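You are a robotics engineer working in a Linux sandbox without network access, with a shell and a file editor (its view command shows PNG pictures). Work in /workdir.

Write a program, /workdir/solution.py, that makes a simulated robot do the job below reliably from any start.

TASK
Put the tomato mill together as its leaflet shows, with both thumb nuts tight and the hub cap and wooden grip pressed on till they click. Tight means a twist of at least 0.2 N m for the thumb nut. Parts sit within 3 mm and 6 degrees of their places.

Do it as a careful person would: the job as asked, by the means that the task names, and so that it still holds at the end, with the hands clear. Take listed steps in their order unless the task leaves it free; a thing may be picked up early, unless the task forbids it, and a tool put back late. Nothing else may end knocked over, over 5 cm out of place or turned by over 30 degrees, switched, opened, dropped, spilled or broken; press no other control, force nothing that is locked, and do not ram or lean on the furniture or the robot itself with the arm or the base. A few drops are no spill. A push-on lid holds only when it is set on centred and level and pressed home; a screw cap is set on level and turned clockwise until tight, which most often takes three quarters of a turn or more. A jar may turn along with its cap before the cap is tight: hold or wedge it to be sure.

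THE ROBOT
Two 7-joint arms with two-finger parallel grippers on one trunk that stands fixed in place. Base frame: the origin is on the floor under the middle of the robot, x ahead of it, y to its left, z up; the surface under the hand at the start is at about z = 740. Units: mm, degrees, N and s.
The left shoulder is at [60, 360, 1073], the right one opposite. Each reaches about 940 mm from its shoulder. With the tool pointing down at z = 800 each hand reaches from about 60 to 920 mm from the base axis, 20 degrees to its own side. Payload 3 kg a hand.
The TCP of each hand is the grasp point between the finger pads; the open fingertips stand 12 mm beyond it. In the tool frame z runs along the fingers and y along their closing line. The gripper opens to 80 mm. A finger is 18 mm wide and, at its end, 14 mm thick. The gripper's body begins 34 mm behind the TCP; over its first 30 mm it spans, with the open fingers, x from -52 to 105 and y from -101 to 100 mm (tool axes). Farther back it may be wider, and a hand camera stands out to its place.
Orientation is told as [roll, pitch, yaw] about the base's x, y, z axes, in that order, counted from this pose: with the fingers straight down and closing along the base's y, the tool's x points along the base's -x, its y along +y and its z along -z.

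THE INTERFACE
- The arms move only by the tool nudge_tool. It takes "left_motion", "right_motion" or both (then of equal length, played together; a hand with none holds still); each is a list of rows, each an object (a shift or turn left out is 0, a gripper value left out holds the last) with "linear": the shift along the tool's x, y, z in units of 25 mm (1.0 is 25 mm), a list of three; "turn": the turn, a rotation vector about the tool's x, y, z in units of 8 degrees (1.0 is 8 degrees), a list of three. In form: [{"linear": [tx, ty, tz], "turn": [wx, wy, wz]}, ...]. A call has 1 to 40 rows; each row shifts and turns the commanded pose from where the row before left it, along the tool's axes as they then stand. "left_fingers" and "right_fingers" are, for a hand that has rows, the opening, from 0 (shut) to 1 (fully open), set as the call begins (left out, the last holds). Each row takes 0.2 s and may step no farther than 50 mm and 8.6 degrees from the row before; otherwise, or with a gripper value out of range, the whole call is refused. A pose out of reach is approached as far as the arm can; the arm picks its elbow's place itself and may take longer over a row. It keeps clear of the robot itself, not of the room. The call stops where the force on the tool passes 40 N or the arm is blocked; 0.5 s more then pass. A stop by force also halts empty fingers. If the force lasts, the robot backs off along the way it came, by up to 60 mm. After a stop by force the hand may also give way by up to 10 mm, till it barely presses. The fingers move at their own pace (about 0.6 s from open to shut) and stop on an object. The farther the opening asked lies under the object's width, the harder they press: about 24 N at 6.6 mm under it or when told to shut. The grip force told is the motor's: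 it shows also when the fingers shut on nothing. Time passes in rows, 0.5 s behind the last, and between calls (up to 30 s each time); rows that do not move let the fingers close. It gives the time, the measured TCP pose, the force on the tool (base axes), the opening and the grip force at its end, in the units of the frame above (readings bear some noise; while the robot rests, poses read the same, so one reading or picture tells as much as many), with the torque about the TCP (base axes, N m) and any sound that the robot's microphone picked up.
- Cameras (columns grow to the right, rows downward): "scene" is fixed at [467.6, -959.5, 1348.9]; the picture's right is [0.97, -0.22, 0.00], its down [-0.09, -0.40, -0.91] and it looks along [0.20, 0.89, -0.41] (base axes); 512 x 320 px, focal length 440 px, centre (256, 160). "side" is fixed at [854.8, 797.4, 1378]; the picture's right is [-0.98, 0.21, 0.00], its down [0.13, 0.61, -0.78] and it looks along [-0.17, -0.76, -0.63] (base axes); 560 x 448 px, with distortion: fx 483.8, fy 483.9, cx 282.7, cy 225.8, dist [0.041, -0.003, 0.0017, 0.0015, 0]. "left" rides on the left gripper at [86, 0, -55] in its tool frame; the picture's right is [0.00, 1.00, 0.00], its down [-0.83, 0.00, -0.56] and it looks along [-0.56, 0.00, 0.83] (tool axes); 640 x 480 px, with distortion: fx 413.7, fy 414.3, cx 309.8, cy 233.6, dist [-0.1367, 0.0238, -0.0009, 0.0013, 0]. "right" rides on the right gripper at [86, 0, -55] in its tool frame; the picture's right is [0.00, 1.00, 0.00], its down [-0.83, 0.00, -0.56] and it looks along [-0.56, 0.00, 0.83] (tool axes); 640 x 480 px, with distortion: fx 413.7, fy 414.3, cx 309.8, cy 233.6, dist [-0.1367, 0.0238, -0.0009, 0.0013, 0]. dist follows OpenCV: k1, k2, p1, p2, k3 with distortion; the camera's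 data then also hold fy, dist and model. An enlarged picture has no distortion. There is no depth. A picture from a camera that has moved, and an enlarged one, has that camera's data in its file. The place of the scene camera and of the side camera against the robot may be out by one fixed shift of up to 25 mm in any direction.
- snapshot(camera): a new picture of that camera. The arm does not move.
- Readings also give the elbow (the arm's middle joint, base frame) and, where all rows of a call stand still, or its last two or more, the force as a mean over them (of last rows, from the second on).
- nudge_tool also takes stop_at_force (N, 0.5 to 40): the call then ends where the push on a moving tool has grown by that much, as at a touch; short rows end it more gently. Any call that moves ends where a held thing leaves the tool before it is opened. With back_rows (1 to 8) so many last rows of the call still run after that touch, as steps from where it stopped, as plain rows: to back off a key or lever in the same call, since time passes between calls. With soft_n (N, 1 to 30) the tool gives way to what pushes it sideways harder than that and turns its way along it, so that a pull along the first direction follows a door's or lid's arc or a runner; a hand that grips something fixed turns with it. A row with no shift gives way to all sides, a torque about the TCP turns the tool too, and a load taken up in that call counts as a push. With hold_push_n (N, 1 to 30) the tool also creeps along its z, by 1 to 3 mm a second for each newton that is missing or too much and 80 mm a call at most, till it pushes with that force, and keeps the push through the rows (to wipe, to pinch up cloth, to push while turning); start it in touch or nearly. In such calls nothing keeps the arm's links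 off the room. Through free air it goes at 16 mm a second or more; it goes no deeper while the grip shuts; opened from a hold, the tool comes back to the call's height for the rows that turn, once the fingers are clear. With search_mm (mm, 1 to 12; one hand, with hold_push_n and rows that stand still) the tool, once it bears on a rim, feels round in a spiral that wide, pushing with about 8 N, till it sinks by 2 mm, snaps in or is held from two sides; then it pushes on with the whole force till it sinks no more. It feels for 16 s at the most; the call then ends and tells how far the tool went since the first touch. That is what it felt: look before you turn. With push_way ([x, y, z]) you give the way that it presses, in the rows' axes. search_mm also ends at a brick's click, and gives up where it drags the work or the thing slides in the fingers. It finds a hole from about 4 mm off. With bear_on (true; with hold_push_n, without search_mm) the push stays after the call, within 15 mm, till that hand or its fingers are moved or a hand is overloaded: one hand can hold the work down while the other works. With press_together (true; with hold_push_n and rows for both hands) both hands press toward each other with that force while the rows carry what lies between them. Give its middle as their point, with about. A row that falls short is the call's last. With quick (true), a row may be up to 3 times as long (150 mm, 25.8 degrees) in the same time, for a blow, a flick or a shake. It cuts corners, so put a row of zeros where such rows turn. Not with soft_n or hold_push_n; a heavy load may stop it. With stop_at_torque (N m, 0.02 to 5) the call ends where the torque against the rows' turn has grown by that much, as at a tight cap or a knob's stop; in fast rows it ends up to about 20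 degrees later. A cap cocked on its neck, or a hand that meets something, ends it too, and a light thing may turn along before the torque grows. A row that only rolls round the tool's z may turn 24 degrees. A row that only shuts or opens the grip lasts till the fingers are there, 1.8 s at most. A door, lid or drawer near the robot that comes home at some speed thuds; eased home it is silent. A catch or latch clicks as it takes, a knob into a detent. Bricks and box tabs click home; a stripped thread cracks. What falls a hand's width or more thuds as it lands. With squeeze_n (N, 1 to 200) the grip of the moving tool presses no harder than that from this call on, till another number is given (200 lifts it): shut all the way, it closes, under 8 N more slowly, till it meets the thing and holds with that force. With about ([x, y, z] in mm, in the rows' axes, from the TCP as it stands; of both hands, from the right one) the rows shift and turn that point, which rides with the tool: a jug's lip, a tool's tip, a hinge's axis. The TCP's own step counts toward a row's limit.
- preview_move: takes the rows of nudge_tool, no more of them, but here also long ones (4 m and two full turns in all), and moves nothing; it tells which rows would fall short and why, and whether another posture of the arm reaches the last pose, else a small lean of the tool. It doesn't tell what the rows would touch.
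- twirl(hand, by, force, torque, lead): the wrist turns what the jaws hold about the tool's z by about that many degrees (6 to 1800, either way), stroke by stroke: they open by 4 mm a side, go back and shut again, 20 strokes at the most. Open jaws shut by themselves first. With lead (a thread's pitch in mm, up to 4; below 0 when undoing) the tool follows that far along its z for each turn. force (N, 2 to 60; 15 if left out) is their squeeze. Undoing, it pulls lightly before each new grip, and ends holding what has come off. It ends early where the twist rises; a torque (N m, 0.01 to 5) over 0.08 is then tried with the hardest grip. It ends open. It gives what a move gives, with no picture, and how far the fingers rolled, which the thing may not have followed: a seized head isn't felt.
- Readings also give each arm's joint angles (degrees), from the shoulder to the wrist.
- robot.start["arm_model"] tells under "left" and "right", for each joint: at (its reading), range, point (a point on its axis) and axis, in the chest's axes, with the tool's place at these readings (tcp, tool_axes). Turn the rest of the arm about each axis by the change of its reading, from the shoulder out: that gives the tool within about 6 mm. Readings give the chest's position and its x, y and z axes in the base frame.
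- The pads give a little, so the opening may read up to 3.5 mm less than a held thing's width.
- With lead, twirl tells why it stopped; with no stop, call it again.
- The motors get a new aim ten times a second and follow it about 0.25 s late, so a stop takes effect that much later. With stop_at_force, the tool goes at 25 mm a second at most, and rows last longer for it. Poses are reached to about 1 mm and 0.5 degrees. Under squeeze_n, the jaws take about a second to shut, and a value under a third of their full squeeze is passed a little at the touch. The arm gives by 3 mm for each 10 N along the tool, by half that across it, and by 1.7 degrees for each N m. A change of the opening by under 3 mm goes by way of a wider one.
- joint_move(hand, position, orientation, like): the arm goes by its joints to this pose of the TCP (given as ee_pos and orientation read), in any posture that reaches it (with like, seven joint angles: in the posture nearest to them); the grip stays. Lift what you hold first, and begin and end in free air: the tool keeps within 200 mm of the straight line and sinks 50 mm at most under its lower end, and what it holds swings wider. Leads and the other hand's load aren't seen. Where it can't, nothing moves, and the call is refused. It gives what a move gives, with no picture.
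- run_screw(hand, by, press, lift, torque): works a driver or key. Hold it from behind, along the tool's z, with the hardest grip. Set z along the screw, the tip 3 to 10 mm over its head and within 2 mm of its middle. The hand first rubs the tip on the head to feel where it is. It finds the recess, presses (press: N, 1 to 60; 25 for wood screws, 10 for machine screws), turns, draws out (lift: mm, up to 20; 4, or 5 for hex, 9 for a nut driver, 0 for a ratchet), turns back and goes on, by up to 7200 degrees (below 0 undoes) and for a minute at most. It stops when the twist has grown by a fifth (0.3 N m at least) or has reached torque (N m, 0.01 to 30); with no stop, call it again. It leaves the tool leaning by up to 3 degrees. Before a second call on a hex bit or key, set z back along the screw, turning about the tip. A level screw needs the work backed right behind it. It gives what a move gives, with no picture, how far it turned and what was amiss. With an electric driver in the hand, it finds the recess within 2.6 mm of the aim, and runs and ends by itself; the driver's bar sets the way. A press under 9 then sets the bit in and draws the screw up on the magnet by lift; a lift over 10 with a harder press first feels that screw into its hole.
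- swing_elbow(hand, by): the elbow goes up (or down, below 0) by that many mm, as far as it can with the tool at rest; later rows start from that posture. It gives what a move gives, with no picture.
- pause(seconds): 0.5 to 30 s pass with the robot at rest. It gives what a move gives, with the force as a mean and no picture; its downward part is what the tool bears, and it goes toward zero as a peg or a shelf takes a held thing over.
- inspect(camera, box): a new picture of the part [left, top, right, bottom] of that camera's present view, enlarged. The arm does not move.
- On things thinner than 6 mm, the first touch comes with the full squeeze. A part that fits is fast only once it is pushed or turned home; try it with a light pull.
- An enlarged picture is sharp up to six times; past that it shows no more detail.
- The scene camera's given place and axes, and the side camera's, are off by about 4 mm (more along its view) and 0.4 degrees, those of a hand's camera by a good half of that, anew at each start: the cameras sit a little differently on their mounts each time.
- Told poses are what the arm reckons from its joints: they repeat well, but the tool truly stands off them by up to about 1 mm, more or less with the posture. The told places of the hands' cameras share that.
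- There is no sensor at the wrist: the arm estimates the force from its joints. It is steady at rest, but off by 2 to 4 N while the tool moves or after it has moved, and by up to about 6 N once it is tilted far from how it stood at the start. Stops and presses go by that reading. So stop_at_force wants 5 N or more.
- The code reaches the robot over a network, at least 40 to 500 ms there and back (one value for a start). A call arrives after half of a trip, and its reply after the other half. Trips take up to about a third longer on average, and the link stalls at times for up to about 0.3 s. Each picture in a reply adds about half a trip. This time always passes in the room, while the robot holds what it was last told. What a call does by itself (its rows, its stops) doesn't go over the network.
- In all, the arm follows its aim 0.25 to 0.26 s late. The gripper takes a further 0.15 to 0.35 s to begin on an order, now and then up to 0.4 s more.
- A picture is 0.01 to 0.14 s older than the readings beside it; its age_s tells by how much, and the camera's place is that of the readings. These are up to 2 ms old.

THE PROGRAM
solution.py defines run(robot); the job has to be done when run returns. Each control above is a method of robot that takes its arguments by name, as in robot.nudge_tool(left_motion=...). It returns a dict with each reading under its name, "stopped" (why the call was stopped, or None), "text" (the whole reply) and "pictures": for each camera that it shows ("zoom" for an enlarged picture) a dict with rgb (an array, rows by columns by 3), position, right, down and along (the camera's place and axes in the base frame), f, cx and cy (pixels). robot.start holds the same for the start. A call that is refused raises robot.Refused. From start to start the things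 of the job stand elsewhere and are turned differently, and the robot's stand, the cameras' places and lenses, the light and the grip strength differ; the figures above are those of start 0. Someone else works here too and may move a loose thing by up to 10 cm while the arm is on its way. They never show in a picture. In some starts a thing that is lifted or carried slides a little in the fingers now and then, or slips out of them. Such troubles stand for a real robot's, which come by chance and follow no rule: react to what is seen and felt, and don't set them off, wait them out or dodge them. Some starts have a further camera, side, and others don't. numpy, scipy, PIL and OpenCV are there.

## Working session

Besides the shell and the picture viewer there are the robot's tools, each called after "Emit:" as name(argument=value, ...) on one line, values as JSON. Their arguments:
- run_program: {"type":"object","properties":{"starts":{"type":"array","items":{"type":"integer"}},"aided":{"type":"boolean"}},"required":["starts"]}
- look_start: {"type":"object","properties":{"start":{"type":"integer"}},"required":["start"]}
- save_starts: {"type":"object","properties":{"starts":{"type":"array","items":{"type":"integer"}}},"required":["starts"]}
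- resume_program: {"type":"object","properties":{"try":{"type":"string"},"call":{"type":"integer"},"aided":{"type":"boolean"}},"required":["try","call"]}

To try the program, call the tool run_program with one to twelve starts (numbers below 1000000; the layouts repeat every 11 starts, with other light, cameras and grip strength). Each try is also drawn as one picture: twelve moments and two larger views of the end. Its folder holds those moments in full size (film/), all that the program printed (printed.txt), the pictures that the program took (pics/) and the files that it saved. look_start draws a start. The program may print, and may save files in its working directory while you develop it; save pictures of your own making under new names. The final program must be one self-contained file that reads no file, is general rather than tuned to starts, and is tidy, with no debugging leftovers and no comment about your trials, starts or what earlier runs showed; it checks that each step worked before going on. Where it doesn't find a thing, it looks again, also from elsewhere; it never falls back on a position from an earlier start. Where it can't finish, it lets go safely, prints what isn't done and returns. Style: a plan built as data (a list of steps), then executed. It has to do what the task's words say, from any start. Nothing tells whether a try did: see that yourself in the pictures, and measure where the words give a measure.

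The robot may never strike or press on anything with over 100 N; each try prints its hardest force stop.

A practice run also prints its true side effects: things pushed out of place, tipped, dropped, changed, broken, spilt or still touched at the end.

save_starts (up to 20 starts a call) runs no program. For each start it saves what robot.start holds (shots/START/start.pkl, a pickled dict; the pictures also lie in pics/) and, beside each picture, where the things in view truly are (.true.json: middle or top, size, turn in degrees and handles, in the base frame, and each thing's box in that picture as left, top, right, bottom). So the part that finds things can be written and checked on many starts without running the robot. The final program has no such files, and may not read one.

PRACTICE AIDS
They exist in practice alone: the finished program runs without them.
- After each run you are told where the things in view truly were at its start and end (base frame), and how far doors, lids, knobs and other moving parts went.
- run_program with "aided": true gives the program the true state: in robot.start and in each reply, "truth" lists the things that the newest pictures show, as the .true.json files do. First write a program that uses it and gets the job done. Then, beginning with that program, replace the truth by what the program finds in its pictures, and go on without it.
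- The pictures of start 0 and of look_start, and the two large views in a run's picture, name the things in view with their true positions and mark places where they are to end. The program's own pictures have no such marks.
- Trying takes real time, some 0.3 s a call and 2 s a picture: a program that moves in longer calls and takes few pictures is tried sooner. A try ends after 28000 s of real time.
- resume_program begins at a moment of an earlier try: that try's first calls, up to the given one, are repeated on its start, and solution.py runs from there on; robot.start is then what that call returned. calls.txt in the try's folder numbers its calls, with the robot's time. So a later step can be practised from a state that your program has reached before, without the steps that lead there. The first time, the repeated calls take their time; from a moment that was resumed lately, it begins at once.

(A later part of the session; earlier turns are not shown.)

```bash
cd /workdir; sed -n 1,400p src/i_job.py
```

```text
# ---------------------------------------------------------------- the job

# A part goes on its guide, at a place in the guide's frame. It first meets the mill entry mm above that
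# place and is let go drop mm above it. A long part halts on its way down, to be seen on both posts.
# Where a part catches, it is rubbed round and twisted by so many degrees.
Fitting = namedtuple("Fitting", "action kind guide at entry drop halt twist", defaults=(0, 0, 0))
# A part that can turn is set straight by pinching it where it belongs: at this place in the stand's
# frame, along a line at this angle to the posts' line, where it is so wide.
Pinch = namedtuple("Pinch", "action kind at line width")
Slide = namedtuple("Slide", "action kind")
PLAN = [
    Slide("draw_near", "stand"),
    Fitting("set_in", "cup", "stand", (0, 0, 18), entry=4),
    Fitting("set_in", "bowl", "stand", (0, 0, 78), entry=53, halt=43, twist=0.6),
    Fitting("set_in", "sieve", "bowl", (0, 0, 3), entry=20),
    Fitting("set_in", "spindle", "sieve", (0, 0, 3), entry=28),
    Fitting("set_in", "sleeve", "stand", (POST, 0, 128), entry=48),
    Fitting("set_in", "sleeve", "stand", (-POST, 0, 128), entry=48),
    Fitting("set_in", "spring", "spindle", (0, 0, 24), entry=78, drop=9),
    Fitting("set_in", "bridge", "stand", (0, 0, 150), entry=36, halt=18, twist=0.6),
    Fitting("screw_on", "nut", "stand", (POST, 0, 162), entry=14, drop=7),
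    Fitting("screw_on", "nut", "stand", (-POST, 0, 162), entry=14, drop=7),
    Pinch("true_up", "spindle", (0, 0, 179), line=120, width=10.2),
    Fitting("set_in", "crank", "spindle", (0, 0, 81.5), entry=21, twist=7),
    Fitting("press_on", "grip", "crank", (CRANK, 0, 12), entry=16),
    Pinch("true_up", "crank", (CRANK, 0, 206), line=90, width=24.5),
    Fitting("press_on", "cap", "spindle", (0, 0, 94), entry=8),     # last, since it levels the crank
]
TRIES = 8           # for each step
TIGHT = 0.2         # N m
PITCH = 1.25        # of the posts' thread
# Where the hands look from: over the near half of the table, and then down on its far half.
SURVEYS = [[(side, tool_pose((640, y, 1040), 0, (0, 8, 0))) for side, y in ((0, 300), (0, 130), (1, -20), (1, -190))],
           [(side, tool_pose((x, y, 1030), yaw, (0, -30, 0)))
            for side, x, y, yaw in ((0, 810, 340, -175), (0, 790, 130, -180), (1, 760, 0, 190), (1, 790, -200, 180))]]


class Job:
    def __init__(self, robot):
        readings = dict(robot.start)
        self.hands = self.left, self.right = [Hand(robot, name, readings) for name in ("left", "right")]
        self.bench, self.troubles = Bench(), (Trouble, robot.Refused)

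    # ------------------------------------------------------------ moving and looking

    def other(self, hand):
        return self.right if hand is self.left else self.left

    def travel(self, hand, goal, opening=None):
        """Bring the hand over the goal."""
        options = {} if opening is None else {hand.name + "_fingers": min(opening / 80, 1.0)}
        for _ in range(2):
            if hand.twisted:
                hand.untwist()
            poses = route(hand, goal, self.bench.relief([hand.held]))
            if options and hand.aim[2, 3] < poses[0][2, 3] - 20:
                hand.move(poses[:1])
            hand.move(poses, 25 if hand.held else 45, **options)
            if not hand.twisted:
                break

    def park(self, hand):
        if np.linalg.norm((hand.aim - hand.home)[:3, 3]) > 30:
            self.travel(hand, hand.home, 80)

    def take_lookout(self, hand, targets, bodies, beside=False):
        """Bring an empty hand to where it sees the targets; tells whether it could."""
        relief = self.bench.relief([self.other(hand).held], np.vstack([points for points, _ in targets]))
        for tool in lookouts(hand, self.other(hand), targets, bodies, relief, beside)[:6]:
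            poses = route(hand, tool, relief)
            if hand.can_follow(poses[:-1:3] + [poses[-1], tool]):
                self.travel(hand, tool, 80)
                hand.move([tool])
                return True
        return False

    def look(self, hand, points=None):
        view = hand.look(points)
        view.blockers = self.other(hand).bodies()
        return view

    def look_round(self, hand):
        gone = self.bench.recheck([self.look(hand)], 230)
        if gone:
            raise Trouble("the " + " and the ".join(part.kind for part in gone) + " can't be seen where last found")

    def look_close(self, hand, part):
        views, T = [self.look(hand, part.points())], part.pose
        result = self.bench.either_way(part, views, self.bench.refit(part, views))
        if not result.good and (result.quality < 0.3 or flat((result.pose - T)[:3, 3]) > 3):
            part.lose(T)
            raise Trouble(f"the {part.kind} can't be seen where last found")
        self.bench.put(part, result.pose)
        if result.pose[:3, 2] @ T[:3, 2] < 0:
            raise Trouble(f"the {part.kind} lies the other way up")

    def see_held(self, hand, view):
        """Find how the part sits in the fingers; it may have slid down or swung in them."""
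        part = hand.held
        sag = 1.5 if hand.hold.grasp.width < 6 else 0.6
        spread = (1, sag * 0.6, 3, sag, 2.5, 1.5 if part.period else 0)

        def fit_after(slid, swung):
            T = raised(hand.tool @ pose(turn=swung * Y) @ hand.carried, -slid)
            result = fit([(part.shape, T)], [view], spread, self.bench.bodies([part]), (4, 1.5, 1), hand.tool)
            return result._replace(edges=result.edges - 0.006 * (slid + abs(swung)))

        result = best_fit(fit_after(slid, 0) for slid in (0, 5, 10))
        if result.quality < 0.45:
            swings = itertools.product((0, 5), (-18, -12, -6, 6, 12, 18))
            result = best_fit([result, *itertools.starmap(fit_after, swings)])
        if result.quality > 0.3:
            hand.carried = inverse(hand.tool) @ part.fit_turn(result.pose, [view], self.bench.bodies([part]))
        return result.quality > 0.25

    # ------------------------------------------------------------ finding the parts

    def calibrate(self, hand, views):
        hand.grey = np.mean([table_grey(view) for view in views], 0)
        mount, found = find_mount(views)
        hand.mount = mount if found > 0.65 else CAMERA
        for view in views:
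            view.grey = hand.grey
            view.mount_at(hand.mount)

    def survey(self, step):
        """Look the table over from above; look closer, and again from elsewhere, while a part is missing."""
        bench, views = self.bench, []
        for stops in SURVEYS:
            for side, goal in stops:
                hand = self.hands[side]
                self.park(self.other(hand))
                self.travel(hand, goal, 80)
                views.append(self.look(hand))
            for hand in self.hands:
                if hand.grey is None:
                    self.calibrate(hand, [view for view in views if view.hand == hand.name])
            bench.recheck(views)
            sweeps = [Sweep(views, *AREA, cell) for cell in (1.5, 3)]
            if bench.table is None:
                bench.search(sweeps)
            if bench.table is None and len(bench.known()) > 5:
                bench.read_table(views[:4])
            for part in bench.missing():
                self.track_down(part, sweeps, step)
            if not bench.missing():
                break
        if not bench.mapped and len(bench.known()) > 5:
            bench.read_table(views[:4])

    def track_down(self, part, sweeps, step):
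        """Take a close look at the places where a missing part may be, its guide among them."""
        bench, looks, places = self.bench, [], []
        if part is bench.stand:
            for sighting in bench.sightings(part, sweeps, part.rest_poses())[:1]:
                if sighting.fit.quality > 0.33:
                    bench.put(part, sighting.fit.pose)
        elif bench.stand.pose is not None:
            for merit, _, result in bench.sightings(part, sweeps, part.rest_poses() + part.rest_poses(PLATE)):
                place = apply(result.pose, part.shape.middle)
                if merit > 0.42 and len(looks) < 3 and all(flat(place - other) > 25 for other in places):
                    places.append(place)
                    looks.append((merit, functools.partial(self.seek_on_table, part, result.pose, sweeps[0].views)))
            if part.kind == step.kind and isinstance(step, Fitting):
                looks.append((0.65, functools.partial(self.seek_on_guide, part, step)))
        found = []
        for _, seek in sorted(looks, key=lambda look: -look[0]):
            if not any(result.quality > 0.52 for result in found):
                found += filter(None, [seek()])
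        if found:
            part.pose = best_fit(found).pose

    def seek_on_table(self, part, T, views=()):
        """The fit of a part that a close look finds at about the pose T; other views help to tell how it lies."""
        points = part.points(T)
        for hand in sorted(self.hands, key=lambda hand: flat(T[:3, 3] - hand.shoulder)):
            self.park(self.other(hand))
            if self.take_lookout(hand, [(few(points), [])], self.bench.bodies([part])):
                view = self.look(hand, np.vstack([points - 20, points + 20]))
                result = self.bench.turned_best(part, [view], T)
                if result.quality < 0.55 or part.perched(T):
                    result = self.bench.search_about(part, [view, *views], result.pose)
                return self.bench.either_way(part, [view], result) if result.good else part.lose(T)

    def seek_on_guide(self, part, step):
        """The fit of a part that a close look finds on its guide."""
        views, _ = self.views_of(step, part, self.seat(step, height=step.entry / 2), self.face_seat(step, part))
        angles = range(0, part.period, 10) if part.period in (120, 360) else [0]
        result = best_fit(self.fit_on_guide(step, part, views, angle) for angle in angles)
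        crown = result.pose[2, 3] + 0.6 * part.shape.high[2]
        top = fit([(part.shape, result.pose)], views, [0.5] * 6, self.bench.mill_bodies(), (1.5, 1),
                  near=lambda points: points[:, 2] > crown)
        return result if result.good and top.good else None

    # ------------------------------------------------------------ picking up and putting down

    def pick(self, part, hold):
        hand, grasp, part.pose = hold.hand, hold.grasp, hold.start
        self.park(self.other(hand))
        self.travel(hand, raised(backed(hold.tool), 27), grasp.opening)
        self.look_round(hand)
        hand.move([raised(backed(part.pose @ grasp.pose), 27)])
        self.look_close(hand, part)
        tool = part.pose @ grasp.pose
        hand.move([raised(backed(tool), 27), raised(backed(tool), 8)], 12)
        hand.feel(backed(tool), 9, 5) or hand.feel(tool, 9, 5)
        if np.linalg.norm((hand.aim - tool)[:3, 3]) > 2.5:
            hand.move([backed(hand.aim)], 10)
            raise Trouble(f"the fingers met something on their way to the {part.kind}")
        hand.fingers(0)
        if abs((closed := hand.width) - grasp.width) > 3:
            hand.fingers(grasp.opening)
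            hand.move([backed(hand.aim)], 10)
            part.lose(part.pose)
            raise Trouble(f"the fingers closed to {closed} mm on the {part.kind}")
        hand.held, hand.hold, hand.carried = part, hold, inverse(grasp.pose)
        part.clicked = part.idles = False
        if not self.lift(hand):
            self.let_go(hand)
            raise Trouble(f"the {part.kind} is stuck")
        self.see_held(hand, self.look(hand, part.points(hand.tool @ hand.carried)))

    def lift(self, hand):
        """Lift the held part off the table, or ease it off the mill; tells whether it came free."""
        points = hand.held.points(hand.tool @ hand.carried)
        rise = max(-Relief(self.bench.mill_points()).gap(points, 2), 0) + 14
        top = raised(hand.aim, rise)
        for _ in range(3):
            if not hand.feel(top, 14, 4):
                return True
            hand.rub(raised(hand.aim, 1), 1.2, 1)
        return False

    def let_go(self, hand):
        """Open the fingers and draw them back; the part is taken to stay where it is."""
        part, hand.held = hand.held, None
        part.pose = hand.tool @ hand.carried
        hand.fingers(hand.hold.grasp.opening)
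        hand.move([backed(hand.aim), raised(backed(hand.aim), 27)], 10)

    def free_spot(self, hand):
        """A spot for the held part, where it stands the right way up if that can be done."""
        part = hand.held
        places = Places(self.bench, Room(self.bench, part), self.left, NOTHING, True)
        hold = Hold(0, hand, hand.hold.grasp._replace(pose=inverse(hand.carried)), None, hand.aim, set())
        for rank in range(len(part.rests)):
            if (spot := places.best(hold, rank)).cost < np.inf:
                return spot
        raise Trouble(f"there is no free spot for the {part.kind}")

    def set_down(self, hand, spot):
        part, (_, tool, settled, tumbles) = hand.held, spot.release
        touch = TABLE - part.shape.bottom(tool @ hand.carried)
        tool = raised(tool, max(touch, 0) if tumbles else touch)
        self.travel(hand, raised(tool, 12))
        hand.move([raised(tool, 12)], 20)
        if hand.feel(raised(tool, 0 if tumbles else -6)):
            hand.feel(raised(hand.aim, 0.5), 20)
        elif not tumbles:
            raise Trouble(f"the {part.kind} didn't meet the table")
        self.let_go(hand)
        part.pose = settled

    def gets_there(self, hand, tool):
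        easy = hand.strain(tool) == 0 and tilt_of(tool) > 150
        return easy or hand.can_follow([raised(hand.aim, max(HIGH - hand.aim[2, 3], 0)),
                                        raised(backed(tool), HIGH - tool[2, 3]), backed(tool), tool])

    def plan_shift(self, part, reserved, anywhere, movable):
        """A hold by which the part can be taken to a spot, as near upright as may be, and that spot; else a shove."""
        for rank, clearing in itertools.product(range(len(part.rests)), ([], movable)):
            room = Room(self.bench, part, clearing)
            places, plans = Places(self.bench, room, self.left, reserved, anywhere), []
            holds = sorted((hold for hand in self.hands for hold in room.holds(hand, part.pose)), key=outlay)
            holds = (hold for hold in holds
                     if release(part, hold.grasp, rank) and self.gets_there(hold.hand, hold.tool))
            for tried, hold in enumerate(itertools.islice(holds, 8)):
                spot = places.best(hold, rank)
                plans += [(hold, spot)] * int(spot.cost < np.inf)
                if plans and tried >= 2:
                    break
            if plans:
                return min(plans, key=lambda plan: plan[0].cost + plan[1].cost)
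        for shove in shoves(self.bench, self.hands, part, movable)[:8]:
            if (shove.frees or not anywhere) and self.gets_there(shove.hand, shove.tool):
                return None, shove
        raise Stuck(f"neither hand can get at the {part.kind}")

    def shift(self, part, reserved=NOTHING, anywhere=False, staying=()):
        """Take a part to a free spot outside the reserved space, first clearing what is in the way and needn't stay."""
        staying = [*staying, part]
        for _ in range(5):
            hold, plan = self.plan_shift(part, reserved, anywhere, self.bench.loose(staying))
            if not plan.others and hold is None:
                return self.shove(part, plan)
            if not plan.others:
                self.pick(part, hold)
                return self.set_down(hold.hand, plan)
            for other in sorted(plan.others, key=lambda other: -other.shape.high[2]):
                try:
                    self.shift(other, np.vstack([reserved, plan.room]), True, staying)
                except Stuck:
                    staying.append(other)
                    break
        raise Stuck(f"the way to the {part.kind} can't be cleared")

    def shove(self, part, shove):
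        """Slide a part that neither hand can pick up out of its tight place. To pull it, the hand comes in level."""
        hand, grasp, way = shove.hand, inverse(part.pose) @ shove.tool, unit(shove.shift)
        entry, slack = (shove.shift, 0) if shove.opening else (0, STANDOFF)
        self.park(self.other(hand))
        self.travel(hand, nudged(shove.tool, entry), 80)
        self.look_round(hand)
        hand.fingers(shove.opening)
        tool, T = part.pose @ grasp, part.pose
        hand.move([raised(nudged(tool, entry), height) for height in (45, 22)], 25)
        if not hand.feel(nudged(tool, entry), 8, 3):
            if shove.opening:
                hand.feel(tool, 8, 4)
                hand.fingers(0)
            start = hand.tool
            hand.feel(nudged(tool, shove.shift + slack * way + Z), 12, 4)
            T = part.resting(nudged(T, way * max(way @ (hand.tool - start)[:3, 3] - slack, 0)))
            hand.feel(nudged(hand.aim, (T - part.pose)[2, 3] * Z - slack / 2 * way), 8, 4)
            hand.fingers(shove.opening)
        hand.move([raised(hand.aim, 45)], 15)
        self.bench.put(part, T)
        if not (result := self.seek_on_table(part, T)):
            raise Trouble(f"the {part.kind} can't be seen where it was slid to")
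        part.pose = result.pose

    # ------------------------------------------------------------ putting a part on the mill

    def seat(self, step, angle=0, height=0):
        """The pose of the step's part at its seat or so high over it, turned by this angle from the stand."""
        guide = self.bench.fitted(step.guide).pose
        square = nudged(guide @ pose(step.at), turn=(heading(self.bench.mill[:3, 0]) - heading(guide[:3, 0])) * Z)
        return square @ pose(height * Z, angle * Z)

    def settled(self, step, angle):
        """The pose that the part comes to rest in at its seat."""
        droop = DROOPS.get(step.kind, 0)
        return self.seat(step, angle, 0.2 * droop) @ pose(turn=droop * Y)

    def plan_fit(self, part, step):
        """The easiest way for the left hand to take the part to its seat: cost, hold and the seat's turn."""
        hand, room, seat = self.left, Room(self.bench, part), self.seat(step)
        best, costs = (np.inf, None, None), {}
        for hold in room.holds(hand, part.pose, fitting=True) if part.upright() else []:
            for angle in range(0, 360, part.period or 15):
                tool = seat @ pose(step.drop * Z, angle * Z) @ hold.grasp.pose
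                key = tuple(np.round(tool[:3], 1).ravel())
                if key not in costs:
                    costs[key] = (room.hindrance(hand, tool, hold.grasp.opening)[0]
                                  + hand.strain(raised(tool, step.entry + 14)) + 0.3 * abs(wrap(yaw_of(tool) + 40)))
                cost = (hold.cost + costs[key] + 0.08 * abs(hand.yaw(tool) - hand.yaw(hold.tool))
                        + 0.02 * flat((hold.tool - seat)[:3, 3]))
                best = min(best, (cost, hold, angle), key=lambda option: option[0])
        return best

    def fetch(self, step):
        """Get a part for this step into the left hand; tells the turn with which it is to sit."""
        for _ in range(5):
            parts = [part for part in self.bench.loose() if part.kind == step.kind]
            if not parts:
                raise Trouble(f"no {step.kind} can be found")
            plans = [(*self.plan_fit(part, step), part) for part in parts]
            cost, hold, angle, part = min(plans, key=lambda plan: plan[0])
            if cost < np.inf:
                self.pick(part, hold)
                return angle
            part = max(parts, key=lambda part: (part.upright(), -flat(part.middle() - self.left.shoulder)))
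            try:
                self.shift(part)
            except Stuck:
                part.lose(part.pose)        # it may not be the part at all
                raise
        raise Trouble(f"the {step.kind} can't be brought to hand")

    def contact(self, step, part):
        """A test for points that lie near the last stretch of the part's way to its seat."""
        tree = cKDTree(np.vstack([part.points(self.seat(step, height=height))
                                  for height in np.linspace(step.drop, step.entry, 4)]))
        return lambda points: tree.query(points, distance_upper_bound=22)[0] < 22

    def watch(self, step, part):
        """Send the right hand to where it sees the part and its guide from the side; tells the hands that see them."""
        guide, held = self.bench.fitted(step.guide), (part.shape, self.left.tool @ self.left.carried)
        spots = guide.points()[self.contact(step, part)(guide.points())]
        targets = [(few(spots[spots[:, 2] > spots[:, 2].max() - 25]), [held]),
                   (few(part.points(held[1])), [(guide.shape, guide.pose)])]
        bodies = self.bench.bodies(self.bench.loose() + [guide]) + self.left.bodies()
        try:
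            if self.take_lookout(self.right, targets, bodies, beside=True):
                return self.hands
        except self.troubles:
            self.park(self.right)
        return [self.left]
```

```bash
cd /workdir; sed -n 400,760p src/i_job.py
```

```text
        return [self.left]

    def views_of(self, step, part, T, watchers):
        """Close views of the part at about T and of its guide, each shifted so that the guide lies as believed."""
        bench, guide = self.bench, self.bench.fitted(step.guide)
        points = np.vstack([part.points(T), guide.points()[self.contact(step, part)(guide.points())]])
        points = np.vstack([points + 12 * way for way in (X, -X, Y, -Y, Z, -2 * Z)])
        views = [self.look(hand, points) for hand in watchers]
        if self.left.held:
            if not self.see_held(self.left, views[0]):
                raise Trouble(f"the {part.kind} can't be made out between the fingers")
            T = self.left.tool @ self.left.carried
        cover, kept = [(part.shape, T)], []
        rest = lambda: bench.bodies(bench.loose() + [guide])
        for view in views:
            first = view is views[0]
            whole = fit([(guide.shape, guide.pose)] + rest(), [view], (2.5, 2.5, 0.3 if first else 2, 0, 0, 0.4),
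                        cover, (7, 2.5, 1.2))
            if whole.edges < 0.28:
                if first:
                    raise Trouble("the mill can't be seen where last found")
                continue
            if first:
                bench.put(bench.stand, whole.pose @ inverse(guide.pose) @ bench.mill)
                if guide is not bench.stand:
                    self.refit_rider(guide, view, cover)
            else:
                view.shift(guide.pose @ inverse(whole.pose))
            close = fit([(guide.shape, guide.pose)], [view], (1, 1, 0.7, 0, 0, 0.3), cover + rest(), (2.5, 1, 0.7),
                        near=self.contact(step, part))
            if close.edges > 0.35:
                view.shift(guide.pose @ inverse(close.pose))
            kept.append(view)
        return kept, T

    def refit_rider(self, part, view, cover=()):
        """Follow a fitted part within the play that it has on the mill."""
        others, droop = self.bench.bodies(self.bench.loose() + [part]) + list(cover), DROOPS.get(part.kind, 0)
        spread = (1, 1, 0.3, 0, droop, 5 if part.period else 0)
        result = fit([(part.shape, part.pose)], [view], spread, others, (4, 1.5, 1), part.pose)
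        T = part.fit_turn(result.pose, [view], others)
        result = fit([(part.shape, T)], [view], spread, others, (3, 1.2, 0.8), T) if part.kind in CORES else result
        if result.good:
            pitch = turn_of(inverse(part.pose) @ result.pose) * Y * (droop > 0)
            part.pose = slid_to(part.pose, result.pose) @ pose(turn=pitch)

    def gap(self, part, T, goal):
        """How far the part in the pose T stands above the goal at most, and how far beside it."""
        off = part.points(T) - part.points(goal)
        beside = np.linalg.norm(off[:, :2], axis=1).max() if part.period else flat((T - goal)[:3, 3])
        return off[:, 2].max(), beside

    def line_up(self, step, watchers):
        """Measure the held part against its guide, so that the grasp tells the tool's pose for the seat."""
        hand, part, others = self.left, self.left.held, self.bench.mill_bodies
        views, T = self.views_of(step, part, hand.tool @ hand.carried, watchers)
        spread = (1.5, 1.5, 2, 0.4 if part.shape.radius < 30 else 1, 1.2, 1 if part.period else 0)
        result = fit([(part.shape, T)], views, spread, others(), (3, 1.2, 0.8), hand.tool)
        return inverse(hand.tool) @ part.fit_turn(result.pose if result.good else T, views, others())

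    def lower(self, step, goal):
        """Lower the tool to the goal, rubbing the part free where it catches; tells whether it got there."""
        hand, rubs, last = self.left, 0, np.inf
        for _ in range(3 if step.halt else 8):
            hand.feel(raised(goal, 0 if step.kind == "spring" else -2.5))
            short = hand.tool[2, 3] - goal[2, 3]
            rubs, last = rubs + 1 if last - short < 2 else 0, short
            if short < (3.5 if step.action == "press_on" else 1.8) or "snap" in hand.heard:
                return True
            if rubs > 1:
                break
            hand.rub(nudged(goal, (short - 2.5) * self.seat(step)[:3, 2]), 1.5 + 0.6 * rubs, step.twist)
        return False

    def bring_on(self, step):
        """Carry the step's part over its seat and lower it there; the left hand still holds it."""
        hand, angle = self.left, self.fetch(step)
        part, hover, hand.heard = hand.held, step.entry - step.drop + 7, ""
        goal = lambda height=0: self.seat(step, angle, step.drop + height)
        over = goal(hover + 6) @ inverse(hand.carried)
        self.travel(hand, over)
        hand.move([over], 12)
        watchers, size = self.watch(step, part) if part.shape.radius > 55 else [hand], part.shape.radius
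        for attempt in range(6):
            grip = inverse(self.line_up(step, watchers))
            above, beside = self.gap(part, hand.tool @ inverse(grip), goal())
            if -4 < above < (4.5 if step.action == "press_on" else 2 + 0.02 * size) and beside < 2.7 + 0.02 * size:
                return watchers
            tool = goal() @ grip
            if attempt == 5 or np.linalg.norm(lean_of(tool) - lean_of(over)) > 12 or hand.strain(tool) == np.inf:
                break
            height = hover if attempt == 3 else min(above + 3, hover)
            if attempt:
                hand.feel(raised(hand.aim, max(tool[2, 3] + height - hand.aim[2, 3], 1)), 12)
                hand.aim = hand.tool
            hand.move([goal(height) @ grip], 4)
            if attempt == 0:
                hand.move([goal(height - 3) @ grip], 2)
            halt = step.halt if height > step.halt + 7 else 0
            if not self.lower(step, goal(halt) @ grip) and len(watchers) == 1:
                watchers = self.watch(step, part)
            if "snap" in hand.heard:
                return watchers
        raise Trouble(f"the {part.kind} doesn't go home")

    def fit_on_guide(self, step, part, views, angle):
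        """The best fit of the part, so turned, at its seat or caught anywhere above it."""
        spread, others = (1.5, 1.5, 2, 1.5, 1.5, 4 if part.period else 0), self.bench.mill_bodies()
        poses = [raised(self.settled(step, angle), height) for height in range(0, step.entry + 5, 5)]
        results = [fit([(part.shape, T)], views, spread, others, (3.5, 1.2, 0.8)) for T in poses]
        result = max(results, key=lambda result: result.quality + 0.08 * (result is results[0]))
        return result._replace(pose=part.fit_turn(result.pose, views, others))

    def sits(self, step, part, T, slack=0):
        """Whether the part, in the pose T, is at the step's seat or at most slack mm above."""
        T = part.turned_over(T) if part.flips and T[2, 2] < 0 else T
        above, beside = self.gap(part, T, self.settled(step, self.turn_on_mill(T)))
        slack += 6 if part.kind == "spring" else 2.6 + 0.02 * part.shape.radius       # a spring's coils look alike
        return -4 < above < slack and beside < 3.5

    def turn_on_mill(self, T):
        return heading(T[:3, 0]) - heading(self.bench.mill[:3, 0])

    def lying_on(self, step, slack=0):
        """The loose part that is already at this step's seat, if there is one."""
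        return next((part for part in self.bench.loose()
                     if part.kind == step.kind and self.sits(step, part, part.pose, slack)), None)

    def confirm(self, step, part, watchers):
        """See that the part, let go, sits in its place, and note it as fitted."""
        turns = part.period and not step.halt       # what sits on both posts can't turn
        angle, part.pose = self.turn_on_mill(part.pose) if turns else 0, None
        views, _ = self.views_of(step, part, self.seat(step, angle), watchers)
        result = self.fit_on_guide(step, part, views, angle)
        if result.quality < 0.25 or not self.sits(step, part, result.pose):
            raise Trouble(f"the {part.kind} isn't seen sitting in its place")
        T = self.settled(step, wrap(self.turn_on_mill(result.pose), part.period) if turns else 0)
        part.pose, part.fitted = nudged(T, (result.pose - T)[:3, 3] * (1, 1, 0)), True

    def face_seat(self, step, part):
        """Bring the empty left hand to where it sees the step's seat; tells the hands that see it."""
        self.park(self.right)
        if not self.take_lookout(self.left, [(few(part.points(self.seat(step))), [])], self.bench.mill_bodies()):
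            raise Trouble(f"there is no view of the {part.kind}'s place")
        return [self.left]

    # ------------------------------------------------------------ the steps

    def plan_drag(self):
        """How to slide the stand, by its ring, till the left hand can work upright over both posts.

        Tells the tool's pose, the shift, the space that is swept and the loose parts that lie in it.
        """
        hand, stand, relief = self.left, self.bench.stand, self.bench.relief()
        posts = apply(stand.pose, [(POST, 0, 0), (-POST, 0, 0)]) - hand.shoulder
        if max(flat(post) for post in posts) < 784:
            return None, np.zeros(3), stand.points(), []
        options = []
        for angle in heading(-posts.mean(0)) + np.arange(-48, 49, 12):
            way = towards(angle)
            far = next(far for far in range(5, 302) if far > 300 or max(flat(post + far * way) for post in posts) < 774)
            swept = np.vstack([stand.points() + way * share * far for share in np.linspace(0, 1, 6)])
            tree = cKDTree(swept[:, :2])
            others = [part for part in self.bench.loose() if tree.query(part.points()[:, :2])[0].min() < 9]
            if tree.query(self.bench.clutter[:, :2])[0].min(initial=np.inf) > 9:
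                for flip in (90, -90):
                    tool = tool_pose(stand.pose[:3, 3] + 45.1 * way + 31 * Z, angle + flip)
                    cost = awkwardness(hand, raised(tool, 5), 18, relief) + far
                    options.append((cost + toll(others) / 2, tool, far * way, swept, others))
        best = min(options, key=lambda option: option[0], default=[np.inf])
        if best[0] == np.inf:
            raise Trouble("the stand can't be slid nearer")
        return best[1:]

    def walled_in(self, part):
        """Whether the growing mill will keep the hands from a part that they can get at now."""
        if flat(part.middle() - self.bench.mill[:3, 3] - self.bench.slide) > 110 + 1.1 * part.shape.radius:
            return False
        rooms = (Room(self.bench, part, self.bench.loose([part]), later) for later in (False, True))
        now, later = (min((hold.cost for hand in self.hands for hold in room.holds(hand, part.pose)), default=1e3)
                      for room in rooms)
        return later > now + 40

    def draw_near(self, _):
        """Bring the stand within the left hand's reach, and clear away what the mill would wall in."""
        for _ in range(8):
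            tool, self.bench.slide, swept, others = self.plan_drag()
            others += [part for part in self.bench.loose() if not others and self.walled_in(part)]
            if others:
                self.shift(others[0], swept, anywhere=True)
            elif tool is not None:
                self.drag(inverse(self.bench.stand.pose) @ tool, self.bench.slide)
            else:
                return
        raise Trouble("the stand doesn't come near enough")

    def drag(self, grasp, way):
        hand, stand = self.left, self.bench.stand
        self.park(self.right)
        self.travel(hand, raised(stand.pose @ grasp, 60), 22)
        self.look_round(hand)
        hand.move([raised(stand.pose @ grasp, 60)])
        self.look_close(hand, stand)
        tool = stand.pose @ grasp
        hand.move([raised(tool, 60), raised(tool, 10)], 15)
        hand.feel(raised(tool, -6))
        if abs(hand.tool[2, 3] - tool[2, 3]) < 3:
            hand.feel(raised(hand.aim, 0.8), 20)
            hand.fingers(0)
            if 2 < hand.width < 7:
                hand.feel(nudged(hand.aim, way), 25, 4)
            hand.fingers(22)
        self.bench.put(stand, nudged(stand.pose, (hand.tool - tool)[:3, 3] * (1, 1, 0)))
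        hand.move([raised(hand.aim, 60)], 15)
        self.travel(hand, hand.aim, 80)
        result = self.bench.turned_best(stand, [self.look(hand)], stand.pose, (0, -4, 4))
        if not result.good:
            stand.pose = None
            raise Trouble("the stand can't be seen where it was slid to")
        self.bench.put(stand, result.pose)

    def set_in(self, step):
        if part := self.lying_on(step):
            watchers = self.face_seat(step, part)
        else:
            watchers, part = self.bring_on(step), self.left.held
            self.let_go(self.left)
        self.confirm(step, part, watchers)

    def press_on(self, step):
        hand = self.left
        if (part := self.lying_on(step)) and part.clicked:
            return self.confirm(step, part, self.face_seat(step, part))
        watchers, part = self.bring_on(step), hand.held
        for force in (12, 20, 30):
            if "snap" not in hand.heard:
                hand.feel(raised(hand.aim, -12), force, 1.5)
        part.clicked = "snap" in hand.heard
        if not part.clicked:
            raise Trouble(f"the {part.kind} doesn't click")
        self.let_go(hand)
        self.confirm(step, part, watchers)

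    def screw_on(self, step):
        hand = self.left
        if (part := self.lying_on(step, step.drop)) and not part.idles:
            self.park(self.right)
            over = tool_pose(self.seat(step)[:3, 3] + 60 * Z, -40)
            self.travel(hand, over, NUT + SPARE)
            hand.move([over])
            self.views_of(step, part, part.pose, [hand])
        else:
            self.bring_on(step)
            part, hand.held = hand.held, None
            part.pose = hand.tool @ hand.carried
            hand.fingers(NUT + 8)
            self.park(self.right)
        part.idles = not self.run_down(self.seat(step)[:3, 3], part.pose[2, 3])
        hand.move([raised(hand.aim, 45)], 10)
        if part.idles:
            part.pose = None
            raise Trouble("the nut doesn't get tight")
        self.confirm(step, part, [hand])

    def run_down(self, seat, height):
        """Turn the nut that stands at this height down to its seat; tells whether it got tight."""
        hand = self.left
        for _ in range(5):
            hand.move([tool_pose((*seat[:2], max(height, seat[2]) + 15), yaw_of(hand.aim))], 4)
            reply = hand.call("twirl", hand=hand.name, by=1800, force=25, torque=TIGHT + 0.15, lead=PITCH)
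            hand.aim, height = hand.tool, height - PITCH * reply["fingers rolled"] / 360
            if reply["stopped"] or height < seat[2] - 1.5:
                self.twist(seat + 15 * Z, TIGHT + 0.35)       # as tight as the pads can make it
                if self.twist(seat + 15 * Z, TIGHT):
                    return True
        return False

    def twist(self, at, torque):
        """Twist a nut clockwise with the hardest grip; tells whether it resists with this torque."""
        hand = self.left
        hand.move([tool_pose(at, 20)], 4)
        hand.fingers(0)
        gripped = abs(hand.width - NUT) < 3
        resists = gripped and hand.follow([nudged(hand.aim, turn=-angle * Z) for angle in range(4, 68, 4)],
                                          stop_at_torque=torque)
        hand.fingers(NUT + SPARE)
        return "torque" in (resists or "")

    def true_up(self, step):
        hand, part = self.left, self.bench.fitted(step.kind)
        place = lambda: tool_pose(apply(self.bench.mill, step.at), heading(self.bench.mill[:3, 0]) + step.line - 90)
        self.park(self.right)
        self.travel(hand, raised(place(), 45), step.width + SPARE + 6)
        hand.move([raised(place(), 45)])
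        turn, tool = self.askew(part), place()
        hand.move([raised(tool, 30)], 8)
        if not hand.feel(tool, 8, 3):
            hand.fingers(0)
            if abs(hand.width - step.width) < 2:
                part.pose = nudged(part.pose, turn=-turn * Z)
            hand.fingers(step.width + SPARE)
        hand.move([raised(tool, 45)], 10)
        if abs(self.askew(part)) > 5:
            raise Trouble(f"the {part.kind} doesn't stay straight")

    def askew(self, part):
        """By how many degrees a part on the mill is seen to be turned from where it belongs."""
        view = self.look(self.left, part.points())
        result = self.bench.refit(self.bench.stand, [view])
        if result.edges < 0.28:
            raise Trouble("the mill can't be seen where last found")
        self.bench.put(self.bench.stand, result.pose)
        self.refit_rider(part, view)
        return wrap(self.turn_on_mill(part.pose), part.period)

    # ------------------------------------------------------------ carrying the plan out

    def clear_hands(self):
        """Put what the hands hold on the table; a part that is stuck on the mill is left there."""
        if not self.right.held:
            self.park(self.right)
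        for hand in self.hands:
            if hand.held and self.lift(hand):
                self.park(self.other(hand))
                self.set_down(hand, self.free_spot(hand))
            elif hand.held:
                self.let_go(hand)

    def carry_out(self, step):
        """Do a step, taking stock anew after each trouble; tells whether it got done."""
        for attempt in range(TRIES):
            try:
                if attempt or self.bench.table is None:
                    self.clear_hands()
                    self.survey(step)
                if self.bench.stand.pose is None or self.bench.table is None:
                    raise Trouble("the stand can't be found")
                getattr(self, step.action)(step)
                return True
            except self.troubles as trouble:
                print(f"{step.kind}: {trouble}")
        return False

    def finish(self):
        """Leave the hands empty and clear of the table."""
        for action in (self.clear_hands, lambda: self.park(self.right), lambda: self.park(self.left)):
            try:
                action()
            except self.troubles as trouble:
                print(trouble)


def run(robot):
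    job = Job(robot)
    undone = list(itertools.dropwhile(job.carry_out, PLAN))
    job.finish()
    print("Not done: " + ", ".join(step.kind for step in undone) if undone else "The mill is put together.")
```

```bash
cd /workdir; cat src/g_bench.py; cat src/f_parts.py
```

```text
# ---------------------------------------------------------------- what is known of the table

AREA = (480, -400), (990, 520)      # the part of the table that the hands may get to
NOTHING = np.zeros((0, 3))
PLATE = TABLE + 18      # the top of the stand's plate
Sighting = namedtuple("Sighting", "merit score fit")


def patches_within(mask, region, least):
    """The connected patches of the mask that have at least so many cells within the region."""
    patches, count = ndimage.label(mask)
    return mask & (np.bincount(patches[region], minlength=count + 1)[patches] >= least)


class Bench:
    """The parts, the bare table top and whatever else lies on it."""

    def __init__(self):
        self.parts = [Part(kind) for kind in KINDS for _ in range(2 if kind in ("nut", "sleeve") else 1)]
        self.stand = self.parts[0]
        self.stand.fitted = True
        self.mill = pose(turn=(0, 0, -90))      # the stand's last known pose, its x to the robot's right
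        self.slide = np.zeros(3)                # how far it is still to be slid
        self.clutter, self.table, self.inland, self.mapped = NOTHING, None, None, False

    def known(self, but=()):
        return [part for part in self.parts if part.pose is not None and part not in but
                and not (part.fitted and self.stand.pose is None)]

    def loose(self, but=()):
        return [part for part in self.known(but) if not part.fitted]

    def missing(self):
        return [part for part in self.parts if part.pose is None]

    def fitted(self, kind):
        return next(part for part in self.parts if part.fitted and part.kind == kind)

    def bodies(self, but=()):
        return [(part.shape, part.pose) for part in self.known(but)]

    def mill_bodies(self):
        return self.bodies(self.loose())

    def mill_points(self):
        return np.vstack([NOTHING] + [part.points() for part in self.known(self.loose())])

    def relief(self, but=(), extra=NOTHING):
        return Relief(np.vstack([self.clutter, extra] + [part.points() for part in self.known(but)]))

    def foreseen(self, part):
        """The bulk of the mill as it will stand when this part's turn comes."""
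        T = nudged(self.mill, self.slide)
        bowl = [] if part.kind in ("cup", "bowl") else [apply(raised(T, 78), SHAPES["bowl"].cloud)]
        return np.vstack([self.stand.points(T)] + bowl)

    def put(self, part, T):
        """Note a part's pose; what is fitted to the stand goes along with it."""
        if part is self.stand:
            yaw = heading(self.mill[:3, 0])
            T = pose((*T[:2, 3], TABLE), (0, 0, yaw + wrap(heading(T[:3, 0]) - yaw, 180)))
            for other in self.parts[1:]:
                if other.fitted:
                    other.pose = T @ inverse(self.mill) @ other.pose
            self.mill = T
        part.pose = T

    def refit(self, part, views, T=None, free=False):
        """Fit a part that lies still, or the mill as a whole, near a pose; with free, its height and tilt too."""
        T = part.pose if T is None else T
        level = abs(T[2, 2]) > 0.999 and not free
        tilt, spin = (0.05, 5 if part.period else 0) if level else (1.5, 5)
        spread = (3, 3, 3, 5, 5, 5) if free else (3, 3, 0.4, tilt, tilt, spin)
        riders = [other for other in self.parts if part.fitted and other.fitted and other is not part]
        bodies = [(part.shape, T)] + [(other.shape, T @ inverse(self.mill) @ other.pose) for other in riders]
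        result = fit(bodies, views, spread, self.bodies([part] + riders))
        return result._replace(pose=slid_to(T, result.pose)) if level else result

    def recheck(self, views, near=np.inf):
        """See whether things so near a camera are still where they were; returns those that are gone."""
        gone = []
        for part in self.loose() + [self.stand] * (self.stand.pose is not None):
            if any(view.within(view.project(part.middle()), 25) and flat(part.middle() - view.tool[:3, 3]) < near
                   for view in views):
                result = self.refit(part, views)
                if result.shown > 0.45 and result.quality < 0.3:
                    gone.append(part)
                elif result.shown > 0.3 and result.good and flat((result.pose - part.pose)[:3, 3]) > 3:
                    self.put(part, result.pose)
        for part in gone:
            part.pose = None
        return gone

    def doubt(self, part, sweep, rest):
        """For each cell, how unlikely it is that the part lies there so."""
        cells = Relief.cells(sweep.places())
        doubt = 0.3 * (Relief(self.clutter).widened(22)[cells] > TABLE) + 0.05 * part.perched(rest)
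        if self.table is not None:
            doubt += np.interp(self.inland[cells], (10, 50), (0.3, 0))        # edges and leaflets mimic parts
            doubt[self.table[cells] < 16] = 2
        for other in self.known():
            top = PLATE if other is self.stand else other.points()[:, 2].max()
            if top > part.shape.bottom(rest) + 1 or other.kind == part.kind:
                doubt[sweep.cover(other.points())] = 2
        return doubt

    def sightings(self, part, sweeps, rests):
        """Fits of the part, lying in one of these rests, wherever the views suggest it: the likeliest first."""
        large = part.shape.radius > 70
        sweep, found = sweeps[large], []
        for rest, period in rests:
            for score, T in sweep.guesses(part.shape, rest, period, self.doubt(part, sweep, rest), 3 if large else 6):
                result = self.refit(part, sweep.views, T)
                vain = sum(flat(place - apply(T, part.shape.middle)) < 15 for place in part.decoys)
                if result.shown > 0.2:
                    found.append(Sighting(0.6 * result.quality + 0.6 * score - 0.3 * vain, score, result))
        return sorted(found, key=lambda sighting: -sighting.merit)

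    def turned_best(self, part, views, T, angles=(0,)):
        """The best fit at these turns about the vertical; a bowl's faint ears are looked for all round."""
        angles = range(0, 180, 7) if part.kind == "bowl" else angles
        return best_fit(self.refit(part, views, nudged(T, turn=angle * Z)) for angle in angles)

    def either_way(self, part, views, result):
        """The fit of a part that may stand on either end: it is upside down if its hole or boss shows on top."""
        if part.rests[-1, 2] > -0.999 or abs(result.pose[2, 2]) < 0.99:
            return result
        other = self.refit(part, views, part.turned_over(result.pose))
        right, wrong = sorted((result, other), key=lambda way: -way.pose[2, 2])
        hole = fit([(part.shape, wrong.pose)], views, (0.5, 0.5, 0.3, 0, 0, 0), self.bodies([part]), (1.5, 1),
                   near=around(wrong.pose, 0, 8.5))
        return wrong if hole.edges > 0.58 and wrong.quality > right.quality - 0.15 else right

    def search_about(self, part, views, T):
        """The best fit near the pose T of the part lying any way, be it on the table or on something low."""
        middle, reach = apply(T, part.shape.middle)[:2], part.shape.radius + 45
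        sweep = Sweep(views, middle - reach, middle + reach, 3 if part.shape.radius > 70 else 1.5)
        astray = 2 * (np.linalg.norm(sweep.places() - middle, axis=-1) > 35)
        results = [self.refit(part, views, part.resting(T))]
        rests = [(*rest, floor > TABLE) for floor in (TABLE, TABLE + 12, PLATE) for rest in part.rest_poses(floor)]
        for rest, period, free in rests + [(*rest, True) for rest in part.leaning_poses()]:
            doubt = astray + self.doubt(part, sweep, part.resting(rest, PLATE))
            for _, guess in sweep.guesses(part.shape, rest, period, doubt, 2):
                result = self.refit(part, views, guess, free)
                results.append(result._replace(edges=result.edges - 0.05 * free))
        return best_fit(results)

    def search(self, sweeps):
        """Note the missing parts that plainly stand upright on the table."""
        for part in self.missing():
            for _, score, result in self.sightings(part, sweeps, part.rest_poses()[:1]):
                if part.pose is None and result.quality > 0.42 and result.shown > 0.3 and score > 0.5:
                    self.put(part, self.turned_best(part, sweeps[0].views, result.pose).pose)

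    def read_table(self, views):
        """Map the bare table top, and take what is neither table nor part for something to keep off."""
        sweep = Sweep(views, *AREA, 3)
        plain, odd = np.zeros((2, *sweep.shape))
        for view, spots, shown in sweep.warps(9):
            unexplained = np.ones(view.free.shape, np.uint8)
            for part in self.known():
                outline = view.project(part.points(), keep=True)
                cv2.fillConvexPoly(unexplained, cv2.convexHull(np.round(outline).astype(np.int32)), 0)
            shown = shown * cv2.remap(cv2.erode(unexplained, None, iterations=5), spots, None, cv2.INTER_NEAREST)
            colours = view.sample(spots)
            level = np.log((colours.mean(-1) + 6) / (view.grey.mean() + 6))
            rough = cv2.morphologyEx(level, cv2.MORPH_GRADIENT, np.ones((3, 3), np.uint8))
            bare = (view.tone(colours, "steel") > 0.4) & (level > -0.7) & (level < 0.45) & (rough < 0.25)
            plain, odd = plain + shown * bare, odd + shown * ~bare
        places = sweep.places()
        points = np.vstack([part.points() for part in self.known()])[:, :2]
        among = Relief.inland(points)[Relief.cells(places)] > 0
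        table = patches_within(ndimage.binary_opening(plain > odd, iterations=2), among, 30)
        corners = np.array(list(itertools.product(*zip(points.min(0) - (70, 160), points.max(0) + (25, 10)))))
        self.table, self.mapped = Relief.inland(places[table]), not self.missing()
        self.inland = np.minimum(self.table, Relief.inland(corners))
        things = ndimage.binary_opening((odd >= plain) & (odd > 0), np.ones((3, 3)))
        things = patches_within(things, self.inland[Relief.cells(places)] > 25, 100)
        things = ndimage.binary_closing(things, iterations=3)
        heights = np.where(ndimage.binary_erosion(things, iterations=3), 27, 12)       # a rim may be mere shadow
        self.clutter = np.c_[places[things], TABLE + heights[things]]


# ---------------------------------------------------------------- the parts and how they are held

SPARE = 14      # how much wider than a part the fingers open
STEADY = 16     # a part that is let go leaning by no more than so many degrees merely rocks into place
NUT = 26.5      # a thumb nut's width
PITCHES = (0, 13, 26, 38, 45, 64, 77, 90, 103, 116, 154, 167)


class Grasp(namedtuple("Grasp", "pose width cost fits leeway", defaults=(False, STEADY))):
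    """The tool's pose in a part's frame, and the part's width there.

    fits: it is good for fitting the part. leeway: how far the part, held so, may lean and still fall the right way.
    """

    @property
    def opening(self):
        return min(self.width + SPARE, 80)


def pinches(width, heights, back, spins=range(0, 360, 15), pitches=PITCHES, x=0, leeway=STEADY):
    """Grasps across an axis: from above, squarely or off the pads' middle, or pitched about their closing line."""
    ways = [(sign * pitch, 0, behind) for pitch in pitches if pitch for sign in (1, -1) for behind in (back, 8)]
    ways += [(0, aside, back) for aside in (0, -5, 5) if 0 in pitches]
    return [Grasp(pose((x, 0, height), spin * Z) @ pose(turn=pitch * Y) @ DOWN @ pose((aside, 0, -behind)), width,
                  8 * rank + 6 * (behind > back) + 10 * abs(aside) + 2 * x, pitch == aside == x == 0, leeway)
            for rank, height in enumerate(heights) for spin in spins for pitch, aside, behind in ways]


def bar_pinches(width, offsets, height, back):
    """Grasps across a bar, at its middle or, when that can't be got at, farther along."""
    return [Grasp(pose((sign * offset, 0, height), (0, sign * pitch, 0)) @ DOWN @ pose((0, 0, -back), (0, 0, flip)),
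                  width, 1.3 * offset + pitch, offset == pitch == 0)
            for offset in offsets for sign in (1, -1) for pitch in PITCHES[:5] for flip in (0, 180)]


def rim_pinches(width, radius, height, lean, spins):
    """Grasps of a wall from above."""
    return [Grasp(pose(turn=(0, 0, spin)) @ pose((0, radius, height), (-lean, 0, 0)) @ DOWN @ pose(turn=(0, 0, flip)),
                  width, 0, True) for spin in spins for flip in (0, 180)]


def righting(width, frames, pitches, backs, leeway=STEADY):
    """Grasps for turning a fallen part back: they close along each frame's y and are pitched about it."""
    return [Grasp(frame @ pose(turn=pitch * Y) @ DOWN @ pose((0, 0, -back), (0, 0, flip)),
                  width, 60 + back, False, leeway)
            for frame in frames for pitch in pitches for back in backs for flip in (0, 180)]


def all_round(at):
    return [pose(turn=spin * Z) @ pose(at) for spin in range(0, 360, 15)]


# period: the turn about its axis that brings a part back to the same look (0: round); flips: both ends are
# alike; rests: the directions in its own frame that may point up when it lies on the table, the right one first.
Kind = namedtuple("Kind", "period flips rests grasps")
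KINDS = {
    "stand": Kind(180, False, [Z], []),
    "bridge": Kind(180, True, [Z, Y], bar_pinches(28, (0, 12, 25, 45, 70), 8, 6) + righting(
        12, [pose((x, 0, 6), (-90, 0, 0)) for x in (-50, -20, 20, 50)], (-13, 0, 13, 167, 180, 193), [11], 56)),
    "bowl": Kind(180, False, [Z], rim_pinches(4, 59.7, 46, 24, (-15, 0, 15, 165, 180, 195))),
    "cup": Kind(0, False, [Z, X], rim_pinches(3, 39.5, 50, 0, range(0, 360, 15))
                + righting(3, all_round((0, 39.5, 46)), (-48, 48), [4])),
    "spindle": Kind(120, False, [Z, (0.69, 0.69, -0.23)],
                    pinches(14, [71], 3, pitches=PITCHES[:8]) + pinches(14, [58], 5, pitches=PITCHES[2:8])
                    + righting(20, [blade @ pose((32, 0, 0)) for blade in BLADES], range(30, 151, 20), [2])
                    + righting(3.4, [blade @ pose((32, 0, 0), 90 * X) for blade in BLADES], range(50, 131, 20), [2])),
    "sieve": Kind(0, False, [Z, (0.45, 0, -0.89)], pinches(11, [17], 3, pitches=PITCHES[:5])
                  + righting(74.5, all_round((13, 0, 1.5)), (108, 118, 128), [12], 64)),
    "crank": Kind(360, False, [Z, (-0.1, 1, 0), (-0.1, -1, 0), (0.27, 0, -0.96)],
                  pinches(24.5, [9.5], 6, (-30, -15, 0, 15, 30, 150, 165, 180, 195, 210), PITCHES[:3])
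                  + pinches(8, [23], 5, pitches=PITCHES[:2], x=CRANK)
                  + righting(68.5, [pose((22, 0, 6), (0, 0, yaw)) for yaw in (84, 96)],
                             (-90, -70, -50, 50, 70, 90), (8, 11), 24)
                  + righting(13, [pose((x, 0, 6)) for x in (28, 50)], (120, 135, 164, 190), [6], 72)
                  + righting(12, [pose((x, 0, 6), 90 * X) for x in (0, 26)], (-26, 0, 26, 154, 180, 206), [8])),
    "grip": Kind(0, False, [Z, X, -Z], pinches(24, [26, 12], 6)),
    "nut": Kind(0, False, [Z, X, -Z], pinches(NUT, [9], 6, leeway=48)
                + righting(NUT, all_round(-3 * Z), [152], [0], 48)),
    "sleeve": Kind(0, True, [Z, X], pinches(18.5, [16], 6, leeway=24)),
    "cap": Kind(0, False, [Z, X, -Z], pinches(20, [8.5], 6, leeway=40)
                + righting(20, all_round(-3 * Z), [152], [0], 40)),
    "spring": Kind(0, True, [Z, X], pinches(20, [35], 5)),
}
CORES = {"bowl": 65, "crank": 16}       # the radius of a round body that tells nothing of a part's turn
DROOPS = {"crank": 3}                   # by about how many degrees a fitted part hangs down in its play


class Part:
    """A part of the mill. Its pose is None while it isn't known."""

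    def __init__(self, kind):
        self.kind, self.shape = kind, SHAPES[kind]
        self.period, self.flips, rests, self.grasps = KINDS[kind]
        self.rests = unit(np.array(rests))
        self.pose, self.fitted, self.clicked = None, False, False
        self.idles = False      # it was turned on its post in vain, and has to be set on anew
        self.decoys = []        # places where it was looked for in vain

    def points(self, T=None):
        return apply(self.pose if T is None else T, self.shape.cloud)

    def middle(self):
        return apply(self.pose, self.shape.middle)

    def lose(self, T):
        """Note that the part isn't in the pose T, where it was thought to be."""
        self.pose = None
        self.decoys.append(apply(T, self.shape.middle))

    def resting(self, turned, floor=TABLE):
        """The pose raised or lowered till the part just touches the floor."""
        return raised(turned, floor - self.shape.bottom(turned))

    def rest_poses(self, floor=TABLE):
        """Each way that the part may lie, with the turn after which it looks the same."""
        poses = [pose(turn=unit(np.cross(up, Z) + 1e-6 * Y) * np.degrees(np.arccos(up[2]))) for up in self.rests]
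        return [(self.resting(T, floor), self.period if abs(T[2, 2]) > 0.999 else 180 if self.flips else 360)
                for T in poses]

    def perched(self, T):
        """Whether the part, in this pose, is off the table."""
        return self.shape.bottom(T) > TABLE + 2

    def leaning_poses(self):
        """Ways in which a large part may lean on something low, each with the turn after which it looks the same."""
        return [(self.resting(nudged(T, turn=tilt * way)), 360) for T, period in self.rest_poses() for tilt in (12, 25)
                for way in ((X, -X, Y, -Y) if period else (X,)) if self.shape.radius > 30]

    def turned_over(self, T):
        return T @ pose(2 * self.shape.middle * Z, (0, 180, 0))

    def upright(self):
        return abs(self.pose[2, 2]) > 0.95 if self.flips else self.pose[2, 2] > 0.95

    def fit_turn(self, T, views, others):
        """The pose T turned about the part's axis as its ears or its arm show."""
        if self.kind not in CORES:
            return T
        result = best_fit(fit([(self.shape, T @ pose(turn=angle * Z))], views, (0.4, 0.4, 0.4, 0.3, 0.7, 3), others,
                              (3, 1.2, 0.8), T, around(T, CORES[self.kind])) for angle in (0, -5, 5, -10, 10))
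        return result.pose if result.good else T


@functools.cache
def finger_points(opening):
    return np.vstack([apply(T, shape.cloud) for shape, T in finger_bodies(np.eye(4), opening)])


def hand_points(opening):
    return np.vstack([finger_points(round(opening)), PALM.cloud])


class Relief:
    """How high the things on the table stand, cell by cell."""
    CELL, LOW, SHAPE = 2, np.array([380, -560]), (340, 560)

    def __init__(self, points):
        self.heights = {0: np.full(self.SHAPE, TABLE, np.float32)}
        np.maximum.at(self.heights[0], self.cells(points), points[:, 2].astype(np.float32))

    @classmethod
    def cells(cls, points):
        cells = np.clip(((points[..., :2] - cls.LOW) / cls.CELL).astype(int), 0, np.subtract(cls.SHAPE, 1))
        return cells[..., 0], cells[..., 1]

    @classmethod
    def inside(cls, mask):
        """How far each cell lies inside the mask."""
        return cls.CELL * cv2.distanceTransform(mask.astype(np.uint8), cv2.DIST_L2, 3)

    @classmethod
    def inland(cls, points):
        """How far each cell lies inside the hull of the points."""
        outline = cv2.convexHull(np.stack(cls.cells(points)[::-1], 1).astype(np.int32))
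        return cls.inside(cv2.fillConvexPoly(np.zeros(cls.SHAPE, np.uint8), outline, 1))

    def widened(self, berth):
        """The heights with each thing grown by berth mm to all sides."""
        if berth not in self.heights:
            x, y = np.indices((berth // self.CELL * 2 + 1,) * 2) - berth // self.CELL
            disc = np.hypot(x, y) < berth / self.CELL + 0.5
            self.heights[berth] = cv2.dilate(self.heights[0], disc.astype(np.uint8))
        return self.heights[berth]

    def gap(self, points, berth):
        """The least height of the points over anything within berth mm of them."""
        return float((points[:, 2] - self.widened(berth)[self.cells(points)]).min())

    def crowding(self, tool, opening):
        """How tight it is for the open hand to come down to this pose; infinite where it doesn't fit."""
        fingers, palm = apply(tool, finger_points(round(opening))), apply(tool, PALM.cloud)
        for cost, berth in ((0, 14), (6, 8), (20, 4), (45, 2)):
            if self.gap(fingers, berth) > 0.8 and self.gap(palm, berth + 4) > 3.5:
                return cost
        return np.inf
```

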